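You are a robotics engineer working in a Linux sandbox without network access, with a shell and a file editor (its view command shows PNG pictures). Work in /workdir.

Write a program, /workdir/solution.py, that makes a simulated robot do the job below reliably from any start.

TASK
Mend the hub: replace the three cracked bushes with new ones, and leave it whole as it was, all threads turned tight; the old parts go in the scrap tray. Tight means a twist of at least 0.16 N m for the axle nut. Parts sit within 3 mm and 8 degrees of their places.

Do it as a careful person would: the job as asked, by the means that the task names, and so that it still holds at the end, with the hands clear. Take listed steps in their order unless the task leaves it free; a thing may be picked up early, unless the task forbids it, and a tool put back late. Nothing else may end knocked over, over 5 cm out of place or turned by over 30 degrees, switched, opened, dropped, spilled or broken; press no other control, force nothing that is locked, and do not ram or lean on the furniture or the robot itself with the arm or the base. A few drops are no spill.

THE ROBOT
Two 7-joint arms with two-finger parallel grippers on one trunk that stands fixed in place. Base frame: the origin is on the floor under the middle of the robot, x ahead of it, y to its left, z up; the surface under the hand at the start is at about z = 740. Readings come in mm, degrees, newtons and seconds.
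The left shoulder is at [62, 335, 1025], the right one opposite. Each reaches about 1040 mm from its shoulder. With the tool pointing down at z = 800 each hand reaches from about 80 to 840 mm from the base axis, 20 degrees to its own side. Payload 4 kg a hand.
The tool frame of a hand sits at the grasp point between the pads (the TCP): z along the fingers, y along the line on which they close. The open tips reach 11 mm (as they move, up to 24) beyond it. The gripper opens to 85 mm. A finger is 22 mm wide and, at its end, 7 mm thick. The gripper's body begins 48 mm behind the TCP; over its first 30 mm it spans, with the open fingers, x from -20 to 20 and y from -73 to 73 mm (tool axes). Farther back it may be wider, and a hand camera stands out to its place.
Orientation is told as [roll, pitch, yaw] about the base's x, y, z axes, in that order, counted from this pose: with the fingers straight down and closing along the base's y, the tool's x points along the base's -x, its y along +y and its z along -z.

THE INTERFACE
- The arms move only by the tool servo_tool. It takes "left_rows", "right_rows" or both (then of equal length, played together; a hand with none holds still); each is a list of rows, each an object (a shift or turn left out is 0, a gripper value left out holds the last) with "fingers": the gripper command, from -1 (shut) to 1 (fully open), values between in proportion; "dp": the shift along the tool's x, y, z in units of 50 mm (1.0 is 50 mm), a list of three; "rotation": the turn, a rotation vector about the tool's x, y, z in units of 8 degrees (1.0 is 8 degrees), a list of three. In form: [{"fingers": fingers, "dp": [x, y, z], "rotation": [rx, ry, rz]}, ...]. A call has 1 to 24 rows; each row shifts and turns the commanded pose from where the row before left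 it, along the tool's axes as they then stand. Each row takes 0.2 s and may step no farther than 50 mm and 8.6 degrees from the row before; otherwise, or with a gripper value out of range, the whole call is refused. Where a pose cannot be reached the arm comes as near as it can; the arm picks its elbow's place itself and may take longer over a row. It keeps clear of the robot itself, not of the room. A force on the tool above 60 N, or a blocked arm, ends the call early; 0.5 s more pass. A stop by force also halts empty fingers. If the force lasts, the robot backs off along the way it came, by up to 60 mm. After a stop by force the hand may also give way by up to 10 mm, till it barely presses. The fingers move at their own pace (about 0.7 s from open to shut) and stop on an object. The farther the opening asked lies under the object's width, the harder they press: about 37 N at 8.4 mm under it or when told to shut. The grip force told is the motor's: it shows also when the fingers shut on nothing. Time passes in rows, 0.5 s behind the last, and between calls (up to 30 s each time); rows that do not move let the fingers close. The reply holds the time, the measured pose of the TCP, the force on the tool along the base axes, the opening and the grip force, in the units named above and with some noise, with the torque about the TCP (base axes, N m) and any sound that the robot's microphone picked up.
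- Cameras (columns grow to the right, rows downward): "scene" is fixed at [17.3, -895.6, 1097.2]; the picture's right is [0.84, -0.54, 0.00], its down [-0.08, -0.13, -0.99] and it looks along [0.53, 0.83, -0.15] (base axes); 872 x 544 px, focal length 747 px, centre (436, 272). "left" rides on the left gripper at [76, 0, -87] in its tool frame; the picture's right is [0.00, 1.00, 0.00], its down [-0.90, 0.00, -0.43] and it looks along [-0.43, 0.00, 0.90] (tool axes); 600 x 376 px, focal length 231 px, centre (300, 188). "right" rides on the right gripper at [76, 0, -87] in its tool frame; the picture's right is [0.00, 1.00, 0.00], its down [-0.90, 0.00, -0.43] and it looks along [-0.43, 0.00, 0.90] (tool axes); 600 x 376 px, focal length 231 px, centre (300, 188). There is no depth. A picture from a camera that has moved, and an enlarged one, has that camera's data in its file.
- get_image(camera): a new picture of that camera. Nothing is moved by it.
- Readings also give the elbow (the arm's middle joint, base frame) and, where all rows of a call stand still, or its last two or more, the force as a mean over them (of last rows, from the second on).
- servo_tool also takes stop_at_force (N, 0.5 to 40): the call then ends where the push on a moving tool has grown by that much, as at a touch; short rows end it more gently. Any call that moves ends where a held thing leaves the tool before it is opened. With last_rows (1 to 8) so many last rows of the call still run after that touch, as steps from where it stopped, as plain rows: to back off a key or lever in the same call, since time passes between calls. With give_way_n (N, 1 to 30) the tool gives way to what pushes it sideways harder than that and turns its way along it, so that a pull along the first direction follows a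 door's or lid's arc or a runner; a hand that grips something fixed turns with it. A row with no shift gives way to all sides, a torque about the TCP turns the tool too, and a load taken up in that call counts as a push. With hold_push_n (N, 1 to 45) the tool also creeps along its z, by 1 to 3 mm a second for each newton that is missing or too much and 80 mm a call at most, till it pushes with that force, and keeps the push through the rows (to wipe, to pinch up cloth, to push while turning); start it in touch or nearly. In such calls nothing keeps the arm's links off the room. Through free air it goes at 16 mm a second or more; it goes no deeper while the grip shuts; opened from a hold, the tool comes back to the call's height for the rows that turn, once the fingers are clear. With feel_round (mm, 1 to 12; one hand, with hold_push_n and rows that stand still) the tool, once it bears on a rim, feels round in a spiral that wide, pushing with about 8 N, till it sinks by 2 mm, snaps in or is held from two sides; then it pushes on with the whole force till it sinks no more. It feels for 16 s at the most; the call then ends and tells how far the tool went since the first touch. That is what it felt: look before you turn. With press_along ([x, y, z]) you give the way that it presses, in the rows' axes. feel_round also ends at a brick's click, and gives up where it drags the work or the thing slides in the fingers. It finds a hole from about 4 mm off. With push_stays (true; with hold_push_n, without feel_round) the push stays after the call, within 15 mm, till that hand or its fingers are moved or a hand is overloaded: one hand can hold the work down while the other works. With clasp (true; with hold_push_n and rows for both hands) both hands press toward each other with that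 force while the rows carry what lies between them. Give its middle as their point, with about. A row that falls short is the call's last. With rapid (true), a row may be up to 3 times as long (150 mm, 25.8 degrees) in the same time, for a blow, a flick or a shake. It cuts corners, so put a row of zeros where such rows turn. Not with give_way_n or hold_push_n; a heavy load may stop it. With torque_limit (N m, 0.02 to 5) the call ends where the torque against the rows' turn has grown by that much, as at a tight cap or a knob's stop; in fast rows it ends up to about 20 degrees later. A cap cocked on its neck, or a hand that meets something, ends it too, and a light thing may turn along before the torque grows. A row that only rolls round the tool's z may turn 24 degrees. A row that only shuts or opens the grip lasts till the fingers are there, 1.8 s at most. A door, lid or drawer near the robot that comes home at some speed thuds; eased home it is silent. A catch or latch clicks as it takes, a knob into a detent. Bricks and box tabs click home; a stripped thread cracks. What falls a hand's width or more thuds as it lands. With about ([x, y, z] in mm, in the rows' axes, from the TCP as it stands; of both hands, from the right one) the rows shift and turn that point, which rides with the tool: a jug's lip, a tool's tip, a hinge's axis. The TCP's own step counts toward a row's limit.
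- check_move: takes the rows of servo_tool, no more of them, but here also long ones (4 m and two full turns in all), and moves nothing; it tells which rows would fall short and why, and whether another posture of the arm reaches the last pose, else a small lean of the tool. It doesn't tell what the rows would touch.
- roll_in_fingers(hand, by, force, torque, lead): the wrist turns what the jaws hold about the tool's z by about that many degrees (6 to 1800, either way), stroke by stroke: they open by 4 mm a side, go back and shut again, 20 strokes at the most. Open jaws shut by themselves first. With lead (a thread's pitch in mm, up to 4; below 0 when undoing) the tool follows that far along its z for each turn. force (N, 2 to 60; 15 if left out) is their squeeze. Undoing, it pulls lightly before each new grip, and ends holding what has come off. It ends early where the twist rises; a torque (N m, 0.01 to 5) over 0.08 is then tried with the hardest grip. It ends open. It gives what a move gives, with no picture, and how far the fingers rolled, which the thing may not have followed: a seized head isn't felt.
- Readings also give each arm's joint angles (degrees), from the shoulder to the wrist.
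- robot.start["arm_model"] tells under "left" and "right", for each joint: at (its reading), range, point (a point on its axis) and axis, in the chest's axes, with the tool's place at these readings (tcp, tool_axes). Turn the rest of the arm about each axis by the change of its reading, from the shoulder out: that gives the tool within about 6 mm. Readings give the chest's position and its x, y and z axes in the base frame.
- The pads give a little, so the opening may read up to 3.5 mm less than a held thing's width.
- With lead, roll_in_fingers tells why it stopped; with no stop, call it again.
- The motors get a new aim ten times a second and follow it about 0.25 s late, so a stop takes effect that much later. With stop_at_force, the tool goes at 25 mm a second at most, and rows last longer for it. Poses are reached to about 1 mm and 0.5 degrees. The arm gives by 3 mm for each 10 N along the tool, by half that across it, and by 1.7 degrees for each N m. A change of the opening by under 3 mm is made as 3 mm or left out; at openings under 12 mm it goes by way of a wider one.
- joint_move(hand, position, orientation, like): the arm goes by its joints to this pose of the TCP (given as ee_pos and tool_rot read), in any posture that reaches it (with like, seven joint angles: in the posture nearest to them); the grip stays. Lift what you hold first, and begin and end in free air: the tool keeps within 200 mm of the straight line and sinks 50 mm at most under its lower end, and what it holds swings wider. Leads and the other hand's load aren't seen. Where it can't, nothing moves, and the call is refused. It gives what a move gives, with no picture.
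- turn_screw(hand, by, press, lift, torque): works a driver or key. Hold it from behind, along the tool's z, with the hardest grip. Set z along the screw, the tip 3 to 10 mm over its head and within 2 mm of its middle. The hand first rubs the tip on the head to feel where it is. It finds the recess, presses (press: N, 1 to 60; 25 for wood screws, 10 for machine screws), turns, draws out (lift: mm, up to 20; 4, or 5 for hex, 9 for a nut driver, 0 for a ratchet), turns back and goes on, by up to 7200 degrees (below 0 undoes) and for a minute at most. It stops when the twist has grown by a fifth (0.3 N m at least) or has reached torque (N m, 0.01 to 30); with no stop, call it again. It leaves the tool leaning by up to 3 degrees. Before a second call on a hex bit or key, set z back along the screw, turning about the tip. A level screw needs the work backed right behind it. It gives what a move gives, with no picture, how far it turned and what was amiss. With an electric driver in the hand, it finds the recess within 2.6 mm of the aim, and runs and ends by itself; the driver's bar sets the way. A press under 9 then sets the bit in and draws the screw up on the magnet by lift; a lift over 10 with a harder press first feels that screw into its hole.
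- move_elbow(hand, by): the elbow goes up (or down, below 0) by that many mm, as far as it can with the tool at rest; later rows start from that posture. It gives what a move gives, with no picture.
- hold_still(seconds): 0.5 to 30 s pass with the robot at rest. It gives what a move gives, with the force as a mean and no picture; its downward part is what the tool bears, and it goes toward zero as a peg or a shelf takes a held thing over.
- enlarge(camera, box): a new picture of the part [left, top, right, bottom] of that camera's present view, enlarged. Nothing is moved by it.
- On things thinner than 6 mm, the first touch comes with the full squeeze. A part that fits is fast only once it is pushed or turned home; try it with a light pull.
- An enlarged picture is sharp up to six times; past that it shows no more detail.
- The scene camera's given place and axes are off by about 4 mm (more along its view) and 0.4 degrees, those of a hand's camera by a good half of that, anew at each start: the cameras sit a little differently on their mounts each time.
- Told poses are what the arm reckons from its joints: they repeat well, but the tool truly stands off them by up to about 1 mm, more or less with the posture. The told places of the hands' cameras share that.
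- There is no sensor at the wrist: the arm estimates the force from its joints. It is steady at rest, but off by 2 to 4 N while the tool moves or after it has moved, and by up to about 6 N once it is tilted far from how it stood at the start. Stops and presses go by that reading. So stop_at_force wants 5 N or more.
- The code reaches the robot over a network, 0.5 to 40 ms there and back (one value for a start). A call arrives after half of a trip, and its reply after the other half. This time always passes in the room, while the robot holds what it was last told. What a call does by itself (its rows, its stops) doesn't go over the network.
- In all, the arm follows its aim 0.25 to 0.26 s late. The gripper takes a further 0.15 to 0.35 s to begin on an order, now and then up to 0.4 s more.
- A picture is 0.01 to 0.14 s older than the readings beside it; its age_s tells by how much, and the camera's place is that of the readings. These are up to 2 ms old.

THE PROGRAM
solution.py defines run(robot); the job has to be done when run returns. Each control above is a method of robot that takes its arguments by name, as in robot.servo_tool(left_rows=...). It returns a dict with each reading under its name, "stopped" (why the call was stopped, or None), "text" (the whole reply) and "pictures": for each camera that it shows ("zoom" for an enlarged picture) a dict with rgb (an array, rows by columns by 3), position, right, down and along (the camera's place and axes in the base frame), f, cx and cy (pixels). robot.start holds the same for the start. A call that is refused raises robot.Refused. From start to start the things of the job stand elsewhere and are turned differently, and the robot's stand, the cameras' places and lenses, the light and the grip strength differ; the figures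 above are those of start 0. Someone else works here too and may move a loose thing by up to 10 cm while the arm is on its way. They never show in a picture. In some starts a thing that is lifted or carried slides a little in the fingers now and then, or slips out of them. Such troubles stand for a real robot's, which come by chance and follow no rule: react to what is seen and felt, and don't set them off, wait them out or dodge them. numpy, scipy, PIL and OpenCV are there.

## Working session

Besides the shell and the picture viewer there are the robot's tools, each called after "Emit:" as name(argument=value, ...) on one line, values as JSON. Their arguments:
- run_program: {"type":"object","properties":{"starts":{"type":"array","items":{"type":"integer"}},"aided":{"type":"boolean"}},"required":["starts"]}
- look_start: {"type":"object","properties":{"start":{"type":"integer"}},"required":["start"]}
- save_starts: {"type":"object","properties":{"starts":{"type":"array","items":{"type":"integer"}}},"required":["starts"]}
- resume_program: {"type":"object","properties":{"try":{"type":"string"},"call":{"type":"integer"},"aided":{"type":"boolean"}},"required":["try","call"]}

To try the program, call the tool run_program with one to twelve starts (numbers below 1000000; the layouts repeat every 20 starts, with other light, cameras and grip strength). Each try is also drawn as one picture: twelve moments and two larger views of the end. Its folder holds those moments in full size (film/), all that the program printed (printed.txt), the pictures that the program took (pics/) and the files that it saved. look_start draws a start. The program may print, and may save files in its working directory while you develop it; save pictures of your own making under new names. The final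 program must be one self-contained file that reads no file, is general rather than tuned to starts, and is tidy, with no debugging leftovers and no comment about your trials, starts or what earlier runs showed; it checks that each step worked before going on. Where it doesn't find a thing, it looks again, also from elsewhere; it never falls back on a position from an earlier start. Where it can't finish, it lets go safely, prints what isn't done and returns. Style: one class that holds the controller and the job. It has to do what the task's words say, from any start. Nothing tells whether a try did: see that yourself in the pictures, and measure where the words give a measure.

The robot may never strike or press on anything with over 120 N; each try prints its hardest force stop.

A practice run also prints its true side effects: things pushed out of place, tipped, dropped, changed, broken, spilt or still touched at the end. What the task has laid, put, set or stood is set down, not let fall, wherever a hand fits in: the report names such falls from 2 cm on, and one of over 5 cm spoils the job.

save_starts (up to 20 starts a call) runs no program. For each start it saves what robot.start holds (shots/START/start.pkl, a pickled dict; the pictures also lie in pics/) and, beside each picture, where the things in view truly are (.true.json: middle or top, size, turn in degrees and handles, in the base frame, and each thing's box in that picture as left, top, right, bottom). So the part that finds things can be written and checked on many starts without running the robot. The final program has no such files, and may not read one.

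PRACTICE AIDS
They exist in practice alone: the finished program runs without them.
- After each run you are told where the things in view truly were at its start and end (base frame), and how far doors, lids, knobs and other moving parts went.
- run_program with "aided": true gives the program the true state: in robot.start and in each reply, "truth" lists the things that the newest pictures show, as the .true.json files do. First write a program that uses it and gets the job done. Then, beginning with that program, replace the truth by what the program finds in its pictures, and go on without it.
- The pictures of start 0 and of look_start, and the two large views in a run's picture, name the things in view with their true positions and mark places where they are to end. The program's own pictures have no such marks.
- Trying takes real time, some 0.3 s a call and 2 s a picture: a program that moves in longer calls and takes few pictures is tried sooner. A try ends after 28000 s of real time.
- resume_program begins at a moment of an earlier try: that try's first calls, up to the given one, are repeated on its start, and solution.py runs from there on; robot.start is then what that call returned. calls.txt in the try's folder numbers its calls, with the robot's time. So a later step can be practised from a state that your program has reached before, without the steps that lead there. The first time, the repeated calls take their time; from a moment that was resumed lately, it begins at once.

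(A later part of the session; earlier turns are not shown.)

View /workdir/v/a.png

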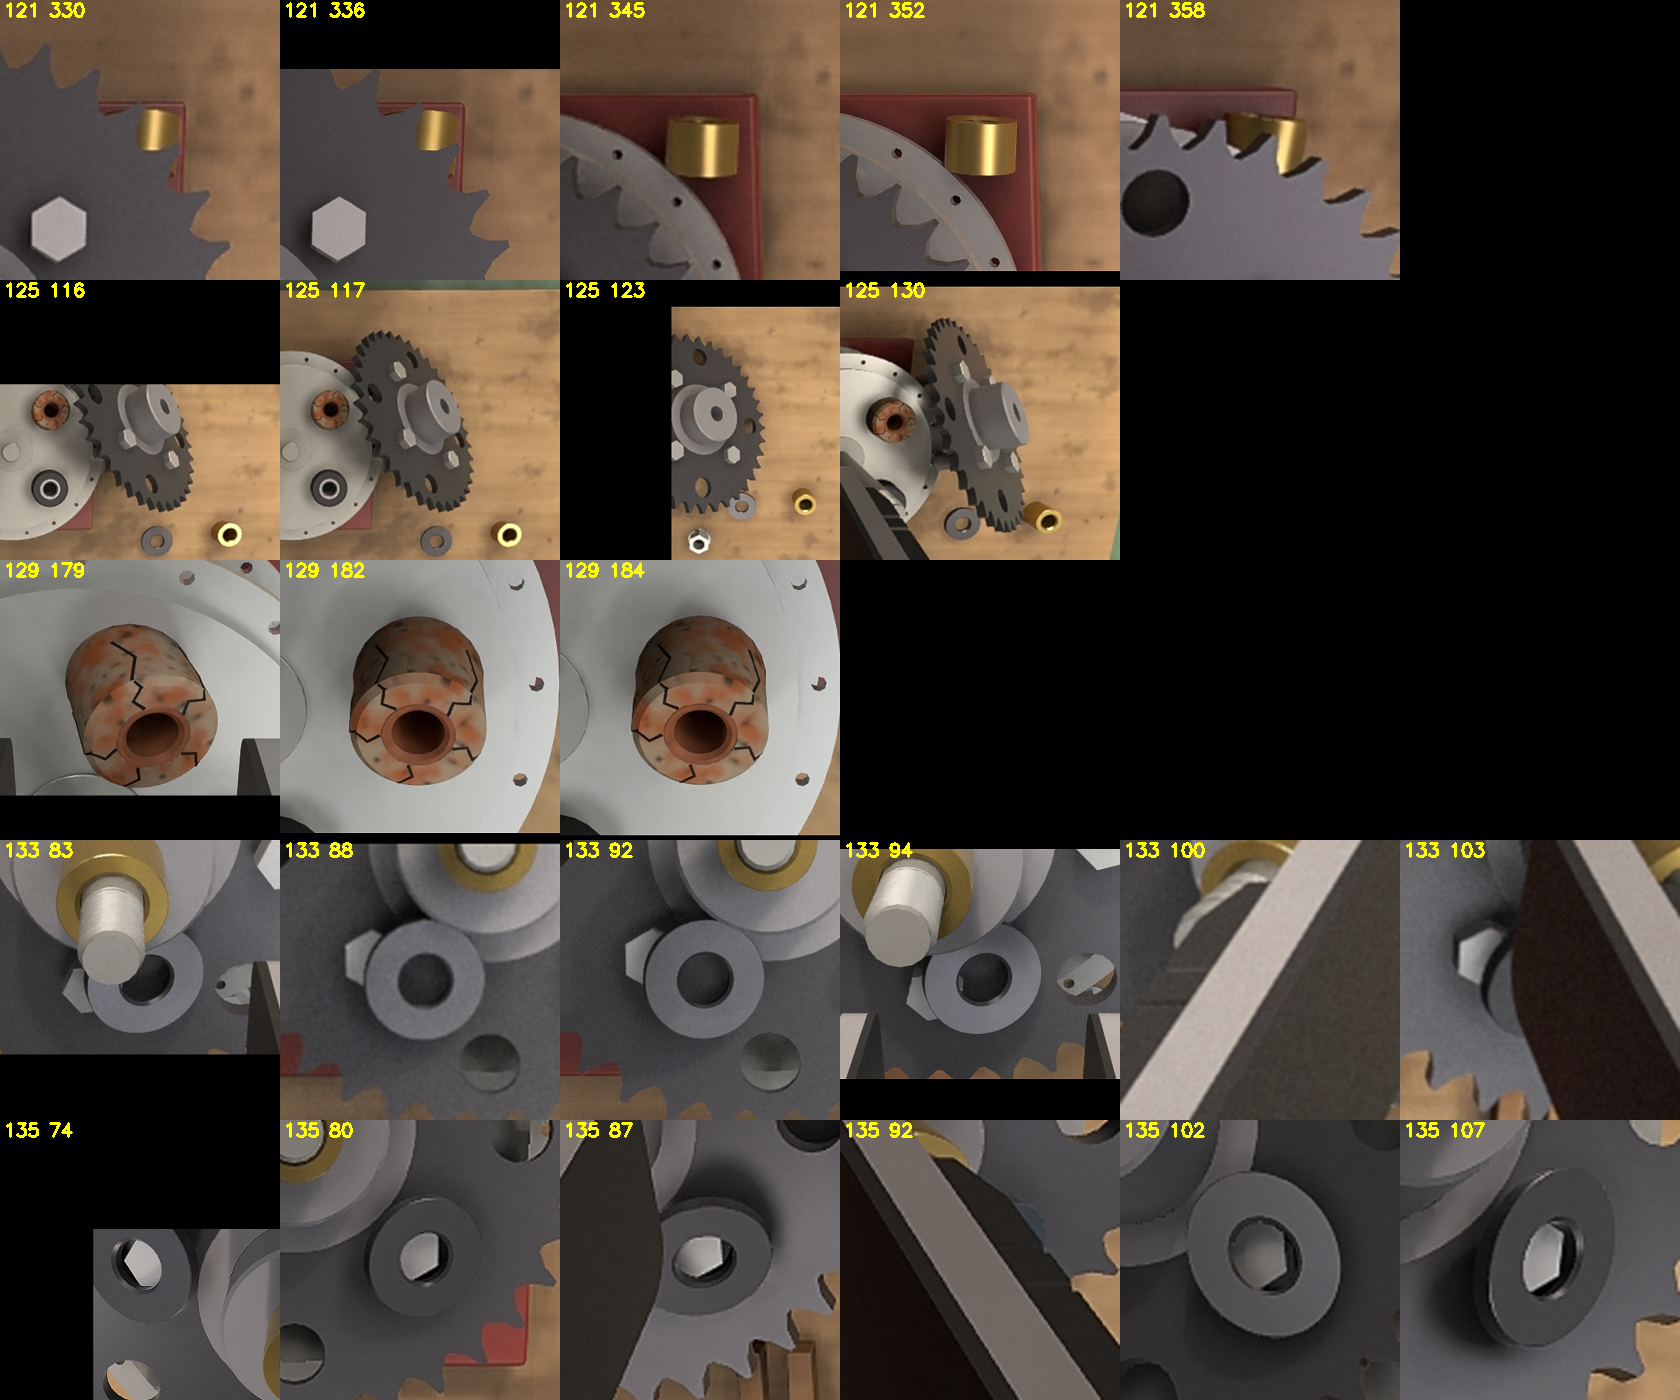

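```bash
cd /workdir/dev; ls; wc -l job.py; cat cfg.py
```

```text
__pycache__
base.py
cfg.py
dbg.py
e1.py
e2.py
e3.py
e4.py
e5.py
e6.py
ed.py
eng.py
inject.py
job.py
job_0110.py
job_0140.py
job_0305.py
job_0350.py
kin.py
lay.py
log.sh
meas.py
mk.sh
mont.py
mos.py
ov.py
scatter.py
show.sh
stats.py
t1.py
t10.py
t11.py
t12.py
t13.py
t14.py
t15.py
t16.py
t17.py
t2.py
t3.py
t4.py
t5.py
t6.py
t7.py
t8.py
t9.py
tail.py
vis0.py
1157 job.py
```

```bash
cd /workdir/dev; sed -n 1,420p job.py
```

```text
"""Mends the rear hub: takes it apart, changes its three cracked bushes and builds it up again.

The right hand does the work. Its camera finds the parts by fitting edge models to enlarged pictures.
Lengths are in mm and angles in degrees. A pose of the hand is [x, y, z, yaw, lean]; a lean above 0
raises the hand's camera. A thing has a place (its middle) and a turn (its axes as columns).
"""
from collections import namedtuple
from contextlib import suppress
from dataclasses import dataclass, field

import cv2
import numpy as np
from scipy.optimize import minimize
from scipy.spatial.transform import Rotation

X, Y, Z = LEVEL = np.eye(3)
UP = np.array([0, 0, 1.0, 0, 0])

TABLE_TOP, BOARD_TOP, TRAY_FLOOR, PLATE_TOP, HUB_TOP, AXLE_TOP = 740, 752, 756, 764, 826, 904
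SEAT_HEIGHT = {"bush": 825, "carrier": 844, "collar": 876, "washer": 886, "nut": 893.75}
POCKET_CIRCLE = 41
THREAD_PITCH, THREAD_START = 1.75, 904
NUT_TORQUE = 0.4

WRIST_LENGTH, WRIST_RANGE = 309, (340, 722)
HOVER = 35
VIEWPOINTS = ((0, 0), (110, -120), (110, 120), (-110, -120), (-110, 120))

Shape = namedtuple("Shape", "name radius height edges walls symmetry width depth", defaults=((), 0, 0, 0))


@dataclass(eq=False)
class Thing:
    """What is known of a thing. Hold is its place and turn in the tool's axes, seat where it was last being put."""
    name: str
    shape: Shape = None
    place: np.ndarray = None
    turn: np.ndarray = field(default_factory=LEVEL.copy)
    hold: tuple = None
    seat: np.ndarray = None
    cracked: bool = False


class Obstructed(RuntimeError):
    """The hand has met something that it didn't know of."""


# Geometry

def turned(axis, degrees):
    return Rotation.from_rotvec(np.multiply(axis, degrees), degrees=True).as_matrix()


def rotation_vector(turn):
    return Rotation.from_matrix(turn).as_rotvec(degrees=True)


def heading(vector):
    return np.degrees(np.arctan2(vector[1], vector[0]))


def wrapped(angle, period=360):
    return (angle + period / 2) % period - period / 2


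def tilt(turn):
    return np.degrees(np.arccos(np.clip(turn[2, 2], -1, 1)))


def lying(turn):
    return 45 < tilt(turn) < 135


def askew(turn):
    return 10 < tilt(turn) % 90 < 80


def apart(a, b):
    """The distance of places as seen from above."""
    return np.linalg.norm(np.asarray(a)[..., :2] - np.asarray(b)[..., :2], axis=-1)


def directions(vectors):
    return vectors / np.linalg.norm(vectors, axis=-1, keepdims=True)


def grid(*axes):
    return np.stack(np.meshgrid(*axes), -1).reshape(-1, len(axes)).astype(float)


def around(radii, count, phase=0.0):
    """Points at equal angles round the origin, at the radii taken in turn."""
    angle = np.radians(phase + np.arange(count) * 360 / count)
    return np.resize(radii, count)[:, None] * np.c_[np.cos(angle), np.sin(angle)]


def tool_turn(pose):
    return turned(Z, pose[3]) @ turned(Y, pose[4]) @ np.diag([-1, 1, -1])


def prism(thing, top, at=(0, 0), half=(0, 0), radius=0):
    """An upright obstacle whose outline is a rounded rectangle in the thing's axes."""
    return [*(thing.place + thing.turn @ (*at, 0))[:2], np.radians(heading(thing.turn[:, 0])), *half, radius, top]


def gaps(points, prisms):
    """The sideways distance of each point from each prism, below 0 inside it."""
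    x, y, angle, half_x, half_y, radius, _ = prisms.T
    dx, dy = points[:, :1] - x, points[:, 1:2] - y
    u = np.abs(dx * np.cos(angle) + dy * np.sin(angle)) - half_x
    v = np.abs(dy * np.cos(angle) - dx * np.sin(angle)) - half_y
    return np.hypot(np.maximum(u, 0), np.maximum(v, 0)) + np.minimum(np.maximum(u, v), 0) - radius


def tip_reach(opening):
    """How far the fingertips stand beyond the TCP."""
    return np.interp(opening, (17, 28, 44, 60, 85), (24.2, 23.6, 22, 19, 11))


def hand_points(opening):
    """Points on the edges and lower faces of the boxes that enclose the hand, in tool axes."""
    y = opening / 2
    boxes = [(-20, 20, -min(y + 42, 73), min(y + 42, 73), -78, -44), (-44, 44, -44, 44, -350, -74),
             (40, 100, -23, 23, -180, -67), (-60, -37, -19, 19, -112, -67)]
    for side in (1, -1):
        boxes += [(-11, 11, side * y, side * (y + 13), -12, tip_reach(opening)),
                  (-19, 19, side * y, side * (y + 26), -48, -10)]
    points = []
    for box in np.reshape(boxes, (-1, 3, 2)):
        block = grid(*(np.linspace(a, b, int(abs(b - a) / 8) + 2) for a, b in box))
        faces = (block[:, :, None] == box).any(2)
        points.append(block[(faces.sum(1) > 1) | (block[:, 2] == box[2, 1])])
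    return np.concatenate(points)


# Edge models of the parts

def edge_rows(points, tangents, top, side):
    """Edge samples: the point, its tangent and the normals of the faces from which it can be seen."""
    outward = np.cross(tangents, Z)
    flat = np.broadcast_to(Z * top, points.shape)
    return np.stack([points, tangents, flat if top else outward, outward if side else flat], 1)


def ring(radius, z, top=1, side=False, at=(0, 0)):
    outward = np.pad(around(1, int(np.clip(3 * radius, 16, 64)), 3), ((0, 0), (0, 1)))
    return edge_rows(radius * outward + (*at, z), np.cross(Z, outward), top, side)


def polygon(corners, z, count, side=False):
    starts = np.array([(*corner, z) for corner in corners], float)
    sides = np.roll(starts, -1, 0) - starts
    shares = np.arange(1, count + 1) / (count + 1)
    points = (starts[:, None] + shares[:, None] * sides[:, None]).reshape(-1, 3)
    return edge_rows(points, np.repeat(directions(sides), count, 0), 1, side)


def rectangle(x, y, z, count):
    return polygon([(x, y), (-x, y), (-x, -y), (x, -y)], z, count)


def uprights(corners, heights):
    points = np.array([(*corner, z) for corner in corners for z in heights])
    outward = directions(points * (1, 1, 0))
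    return np.stack([points, np.broadcast_to(Z, points.shape), outward @ turned(Z, 15), outward @ turned(Z, -15)], 1)


def both_ends(*rings):
    return [ring(radius, end * z, end, side) for radius, z, side in rings for end in (1, -1)]


def model(name, radius, height, edges, **more):
    return Shape(name, radius, height, np.concatenate(edges).astype(np.float32), **more)


BUSH = model("bush", 14, 26, both_ends((14, 11.6, True), (12.6, 13, False), (7.5, 13, False), (5.4, 12, False)),
             walls=[(14, -11, 11)], width=28, depth=10.5)
COLLAR = model("collar", 11, 16, both_ends((11, 7.8, True), (7.4, 8, False), (6.4, 7, False)),
               walls=[(11, -7, 7)], width=22, depth=12)
WASHER = model("washer", 15, 4, both_ends((14.9, 1.8, True), (7.2, 2, False)), width=30, depth=6)
NUT = model("nut", 12, 11.5, [polygon(around(10.97, 6), 5.75, 5, True), uprights(around(10.97, 6), (-2, 0, 2, 4)),
                              *both_ends((6.3, 5.75, False)), ring(12, -3.8, 0, True), ring(12, -5.5, -1, True)],
            symmetry=60, width=19, depth=8)
CARRIER = model("carrier", 74, 48, [ring(21, 24), ring(29.8, 3.7), ring(22.3, 4.8, 0, True),
                                    *[ring(7.7, 3.2, at=at) for at in around(55.7, 4)],
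                                    *[ring(7, 9, at=at) for at in around(40.8, 4, 45)],
                                    polygon(around((75, 66.7), 72), 3.2, 1)], symmetry=90, width=44, depth=15)
TRAY = model("tray", 82, 30, [rectangle(65, 50, 15, 12), rectangle(62, 47, 15, 12)], symmetry=180)
BOARD = model("board", 322, 12, [rectangle(160, 280, 6, 30)], symmetry=180)


def extent(shape, turn, sign):
    """How far a turned part reaches above (1) or below (-1) its middle."""
    upright = abs(turn[2, 2])
    return sign * (shape.height / 2 * upright + shape.radius * np.sqrt(max(1 - upright ** 2, 0)))


def rests(shape):
    """The turns in which a part can come to rest on level ground."""
    standing = [turned(Z, yaw) for yaw in range(0, shape.symmetry or 1, 15)]
    if shape is NUT:
        return standing + [turn @ turned(X, 180) for turn in standing] + [turned(Z, yaw) @ turned(Y, 83) for yaw in range(0, 360, 20)]
    return standing + [turned(Z, yaw) @ turned(Y, 90) for yaw in range(0, 180, 15) if shape.walls]


def attitudes(shape):
    """Turns about 18 degrees apart that cover all the ways in which a part can lean."""
    return [turned(axis, lean) @ turned(Z, spin) for lean in range(0, {"nut": 181, "carrier": 55}.get(shape.name, 91), 18)
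            for axis in np.pad(around(1, int(20 * np.sin(np.radians(lean))) + 1), ((0, 0), (0, 1)))
            for spin in range(0, shape.symmetry or 1, 20)]


# Vision

def project(picture, points):
    rays = np.asarray(points, float) - picture["position"]
    scale = picture["f"] / np.maximum(rays @ picture["along"], 1.0)
    return np.stack([picture["cx"] + scale * (rays @ picture["right"]), picture["cy"] + scale * (rays @ picture["down"])], -1)


def sample(picture, image, points):
    """The image's values at the places where the picture shows these points."""
    pixels = (project(picture, points) - 0.5).astype(np.float32)
    return np.concatenate([cv2.remap(image, part[None], None, cv2.INTER_LINEAR)[0]
                           for part in np.array_split(pixels, len(pixels) // 30000 + 1)])


def edge_field(picture, blur):
    """The picture's thin edges with their doubled direction, spread over so many pixels."""
    fields = picture.setdefault("fields", {})
    if not fields:
        light = cv2.GaussianBlur(np.log(picture["rgb"].astype(np.float32) + 25), (0, 0), 0.9)
        dx, dy = (cv2.Sobel(light, -1, *order) / 8 for order in ((1, 0), (0, 1)))
        thin = cv2.Canny(*((d * 1e4).astype(np.int16) for d in (dx, dy)), 60, 100, L2gradient=True) > 0
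        doubled = ((dx + 1j * dy) ** 2).mean(2)
        doubled *= thin / (np.abs(doubled) + 0.012 ** 2)
        fields[0] = np.dstack([doubled.real, doubled.imag]).astype(np.float32)
    if blur not in fields:
        fields[blur] = cv2.GaussianBlur(fields[0], (0, 0), blur) * (2.5 * blur)
    return fields[blur]


def match(picture, shape, places, turns, blur, evenly=False):
    """How well the shape's visible edges lie on the picture's edges, up to about 1, for each of many poses.

    Evenly, the worst of four edge directions counts, so that straight lines can't pass for a part.
    """
    camera = np.array([picture[k] for k in ("right", "down", "along")], np.float32)
    turns = (camera @ np.reshape(turns, (-1, 3, 3))).astype(np.float32)
    places = ((np.reshape(places, (-1, 3)) - picture["position"]) @ camera.T).astype(np.float32)[:, None]
    points, tangents, *normals = (shape.edges[:, k] @ turns.transpose(0, 2, 1) for k in range(4))
    points = points + places
    tangents = np.broadcast_to(tangents, points.shape)
    seen = np.minimum(*((normal * points).sum(2) for normal in normals)) < -0.1 * points[..., 2]
    axis = turns[:, None, :, 2]
    for radius, low, high in shape.walls:
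        across = np.cross(axis, places)
        across *= radius / (np.linalg.norm(across, axis=2, keepdims=True) + 1e-6)
        line = places + axis * np.linspace(low, high, len(shape.edges) // 30, dtype=np.float32)[:, None]
        outline = np.concatenate([line + across, line - across], 1)
        points = np.concatenate([points, outline], 1)
        tangents = np.concatenate([tangents, np.broadcast_to(axis, outline.shape)], 1)
        seen = np.concatenate([seen, np.ones(outline.shape[:2], bool)], 1)
    u, v = (points[..., k] / np.maximum(points[..., 2], 1) for k in (0, 1))
    du, dv = tangents[..., 0] - u * tangents[..., 2], tangents[..., 1] - v * tangents[..., 2]
    field = cv2.remap(edge_field(picture, blur), u * float(picture["f"]) + float(picture["cx"] - 0.5),
                      v * float(picture["f"]) + float(picture["cy"] - 0.5), cv2.INTER_LINEAR)
    cos, sin = np.array([dv * dv - du * du, -2 * du * dv]) / (du * du + dv * dv + 1e-6)
    agreement = np.tanh(field[..., 0] * cos + field[..., 1] * sin) / np.tanh(1)
    weights = [seen * (1 + lobe) ** 2 for lobe in (cos, -cos, sin, -sin)] if evenly else [seen]
    return np.min([(agreement * weight).sum(1) / np.maximum(weight.sum(1), 1) for weight in weights], 0)


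def fit(picture, shape, place, turn, shifts=(), turns=(), pivot=None):
    """The best place and turn near the given ones, and its score. Shifts and turns are vectors as long as the search is wide."""
    pivot = place if pivot is None else pivot
    moves = np.array([(*shift, 0, 0, 0) for shift in shifts] + [(0, 0, 0, *spin) for spin in np.radians(turns)])
    points = place + shape.edges[:, 0] @ turn.T
    nudged = [points + 0.01 * (move[:3] + np.cross(move[3:], points - pivot)) for move in moves]
    pixels = 100 * np.linalg.norm(project(picture, nudged) - project(picture, points), axis=2).max(1)

    def poses(steps):
        move = np.reshape(steps / pixels, (-1, len(moves))) @ moves
        spin = Rotation.from_rotvec(move[:, 3:]).as_matrix()
        return pivot + move[:, :3] + spin @ (place - pivot), spin @ turn

    blur = 1.5
    while np.prod(2 * np.ceil(pixels / (1.5 * blur)) + 1) > 6000:
        blur *= 1.25
    trials = grid(*(np.linspace(-p, p, 2 * int(np.ceil(p / (1.5 * blur))) + 1) for p in pixels))
    steps = trials[np.argmax(match(picture, shape, *poses(trials), blur))]
    while True:
        simplex = steps + blur * np.vstack([np.zeros(len(steps)), np.eye(len(steps))])
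        best = minimize(lambda s: -match(picture, shape, *poses(s), blur)[0], steps, method="Nelder-Mead",
                        options={"initial_simplex": simplex, "xatol": 0.05 * blur, "fatol": 1e-3})
        steps = best.x
        if blur <= 1.5:
            return poses(steps)[0][0], poses(steps)[1][0], -best.fun
        blur = max(1.5, blur / 2.25)


def fit_freely(picture, shape, place, reach):
    """Like fit, for a part that may lean in any way, anywhere within reach of the place."""
    ray = directions(place - picture["position"])
    across = directions(np.cross(picture["down"], ray))
    upward = np.cross(across, ray)
    step = max(shape.radius / 12, 1.5)
    places = place + grid(*[np.arange(-reach, reach + 1, step)] * 2) @ (across, upward)
    blur = round(0.6 * step * picture["f"] / np.linalg.norm(place - picture["position"]), 1)
    turns, best = attitudes(shape), (place, LEVEL, 0)
    scores = np.array([match(picture, shape._replace(edges=shape.edges[::3]), places, turn, blur, True) for turn in turns])
    for k in np.argsort(-scores.max(1))[:8]:
        spins = 8 * turns[k].T[:3 if shape.symmetry else 2]
        found, turn, _ = fit(picture, shape, places[scores[k].argmax()], turns[k], [step * across, step * upward, 10 * ray], spins)
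        score = match(picture, shape, found, turn, 1.5, True)[0]
        if score > best[2] and np.linalg.norm(found - place) < reach + 14:
            best = found, turn, score
    return best


def spot(picture, shape, supports, count):
    """The likeliest few poses of a part that rests on any of these points, roughly, as (place, turn, score)."""
    turns, found = rests(shape), []
    sparse = shape._replace(edges=shape.edges[::3])
    scores = np.array([match(picture, sparse, supports - Z * extent(shape, turn, -1), turn, 2.2, True) for turn in turns])
    for _ in range(count):
        k, best = np.unravel_index(scores.argmax(), scores.shape)
        found.append((supports[best] - Z * extent(shape, turns[k], -1), turns[k], scores[k, best]))
        scores[:, apart(supports, supports[best]) < 1.2 * shape.radius] = 0
    return found


def has_edges(picture, points, radius):
    """Whether the picture shows any amount of edges within this radius of each point."""
    size = int(2 * radius * picture["f"] / np.linalg.norm(points.mean(0) - picture["position"]))
    return sample(picture, cv2.blur(np.linalg.norm(edge_field(picture, 0), axis=2), (size, size)) * size, points) > 1.2


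def distinct(sightings):
    """The sightings, the best first, without second ones of the same place."""
    ranked = sorted(sightings, key=lambda sighting: -sighting[2])
    return [s for k, s in enumerate(ranked) if all(apart(s[0], better[0]) > 20 for better in ranked[:k])]


def rustiness(picture, shape, place, turn):
    """How much redder than blue a part looks at the end that faces the camera."""
    height = shape.height * np.sign((picture["position"] - place) @ turn[:, 2])
    points = np.concatenate([ring(0.75 * shape.radius, share * height)[:, 0] for share in (0.45, 0.25)])
    red, _, blue = np.median(sample(picture, picture["rgb"], place + points @ turn.T), 0)
    return (red - blue) / (red + blue + 40)


class HubRepair:
    def __init__(self, robot):
        self.robot = robot
        self.reading = robot.start
        self.shoulders = {hand: np.add(robot.start["chest position"], robot.start["arm_model"][hand]["point"][0] * (X + Y))
                          for hand in ("left", "right")}
        tcp, turn = self.tool()
        camera = robot.start["pictures"]["right"]
        self.lens = {k: camera[k] for k in ("f", "cx", "cy")}
        self.camera = {k: turn.T @ (camera[k] - tcp * (k == "position")) for k in ("position", "right", "down", "along")}
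        self.mount_error = np.zeros(3)
        self.colour_cast = 0
        self.aim = self.commanded = None
        self.cramped = False
        self.opening = self.reading["right_width"]
        self.board = self.hub = self.held = None
        self.tray = Thing("scrap tray", TRAY)
        self.stack = self.carrier, self.collar, self.washer, self.nut = [Thing(s.name, s) for s in (CARRIER, COLLAR, WASHER, NUT)]
        self.spares = [Thing("new bush", BUSH) for _ in range(3)]
        self.fitted = [Thing("old bush", BUSH) for _ in range(4)]
        self.parts = self.stack + self.spares + self.fitted
        self.pockets, self.blocked = [], []

    # The arm

    def tool(self):
        """The measured place and turn of the TCP."""
        turn = Rotation.from_euler("xyz", self.reading["right_tool_rot"], degrees=True).as_matrix()
        return np.array(self.reading["right_ee_pos"], float), turn @ np.diag([-1, 1, -1])

    def bearing(self, place):
        return heading(place[:2] - self.shoulders["right"][:2])

    def take_stock(self):
        """Go on from the pose at which the hand really stands."""
        tcp, turn = self.commanded = self.tool()
        rough = self.bearing(tcp) - 180 + self.reading["right_joint angles"][6]
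        yaw = rough + wrapped(heading(turn[:, 1]) - 90 - rough)
        self.aim = np.array([*tcp, yaw, np.degrees(np.arctan2(turn[2, 0], -turn[2, 2]))])

    def unfold(self, hand, place, yaw):
        """Bring an arm to a pose by its joints, with the elbow up and in line with the hand."""
        side = 1 if hand == "right" else -1
        bearing = heading(np.subtract(place, self.shoulders[hand]))
        posture = [side * bearing, 25, 0, 90, 0, 65, wrapped(180 + side * (yaw - bearing))]
        self.reading = self.robot.joint_move(hand=hand, position=np.array(place, float).tolist(),
                                             orientation=[0, 0, wrapped(float(yaw))], like=np.array(posture).tolist())
        self.take_stock()

    def play(self, rows, **limits):
        """Play rows; True if one of the limits ended them. Any other stop, or a lost part, is an error."""
        self.reading = self.robot.servo_tool(right_rows=rows, **limits)
        stopped = self.reading["stopped"] or ""
        if self.held and ("left the tool" in stopped or self.reading["right_width"] < self.span() - 4):
            lost, self.held = self.held, None
            raise RuntimeError(f"the {lost.name} left the fingers")
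        if any("out of reach" in key for key in self.reading):
            self.cramped = True
            raise RuntimeError("the arm fell short")
        if stopped and "asked" not in stopped and "feel_round" not in limits:
            raise RuntimeError(stopped)
        return bool(stopped)

    def move(self, *poses, step=35, opening=None, **limits):
        """Go through the poses in straight lines; True if a touch ended the move."""
        askew = np.linalg.norm(rotation_vector(self.commanded[1].T @ tool_turn(self.aim)))
        way = [self.aim] if askew > 1.4 else []
        for start, end in zip((self.aim, *poses), poses):
```

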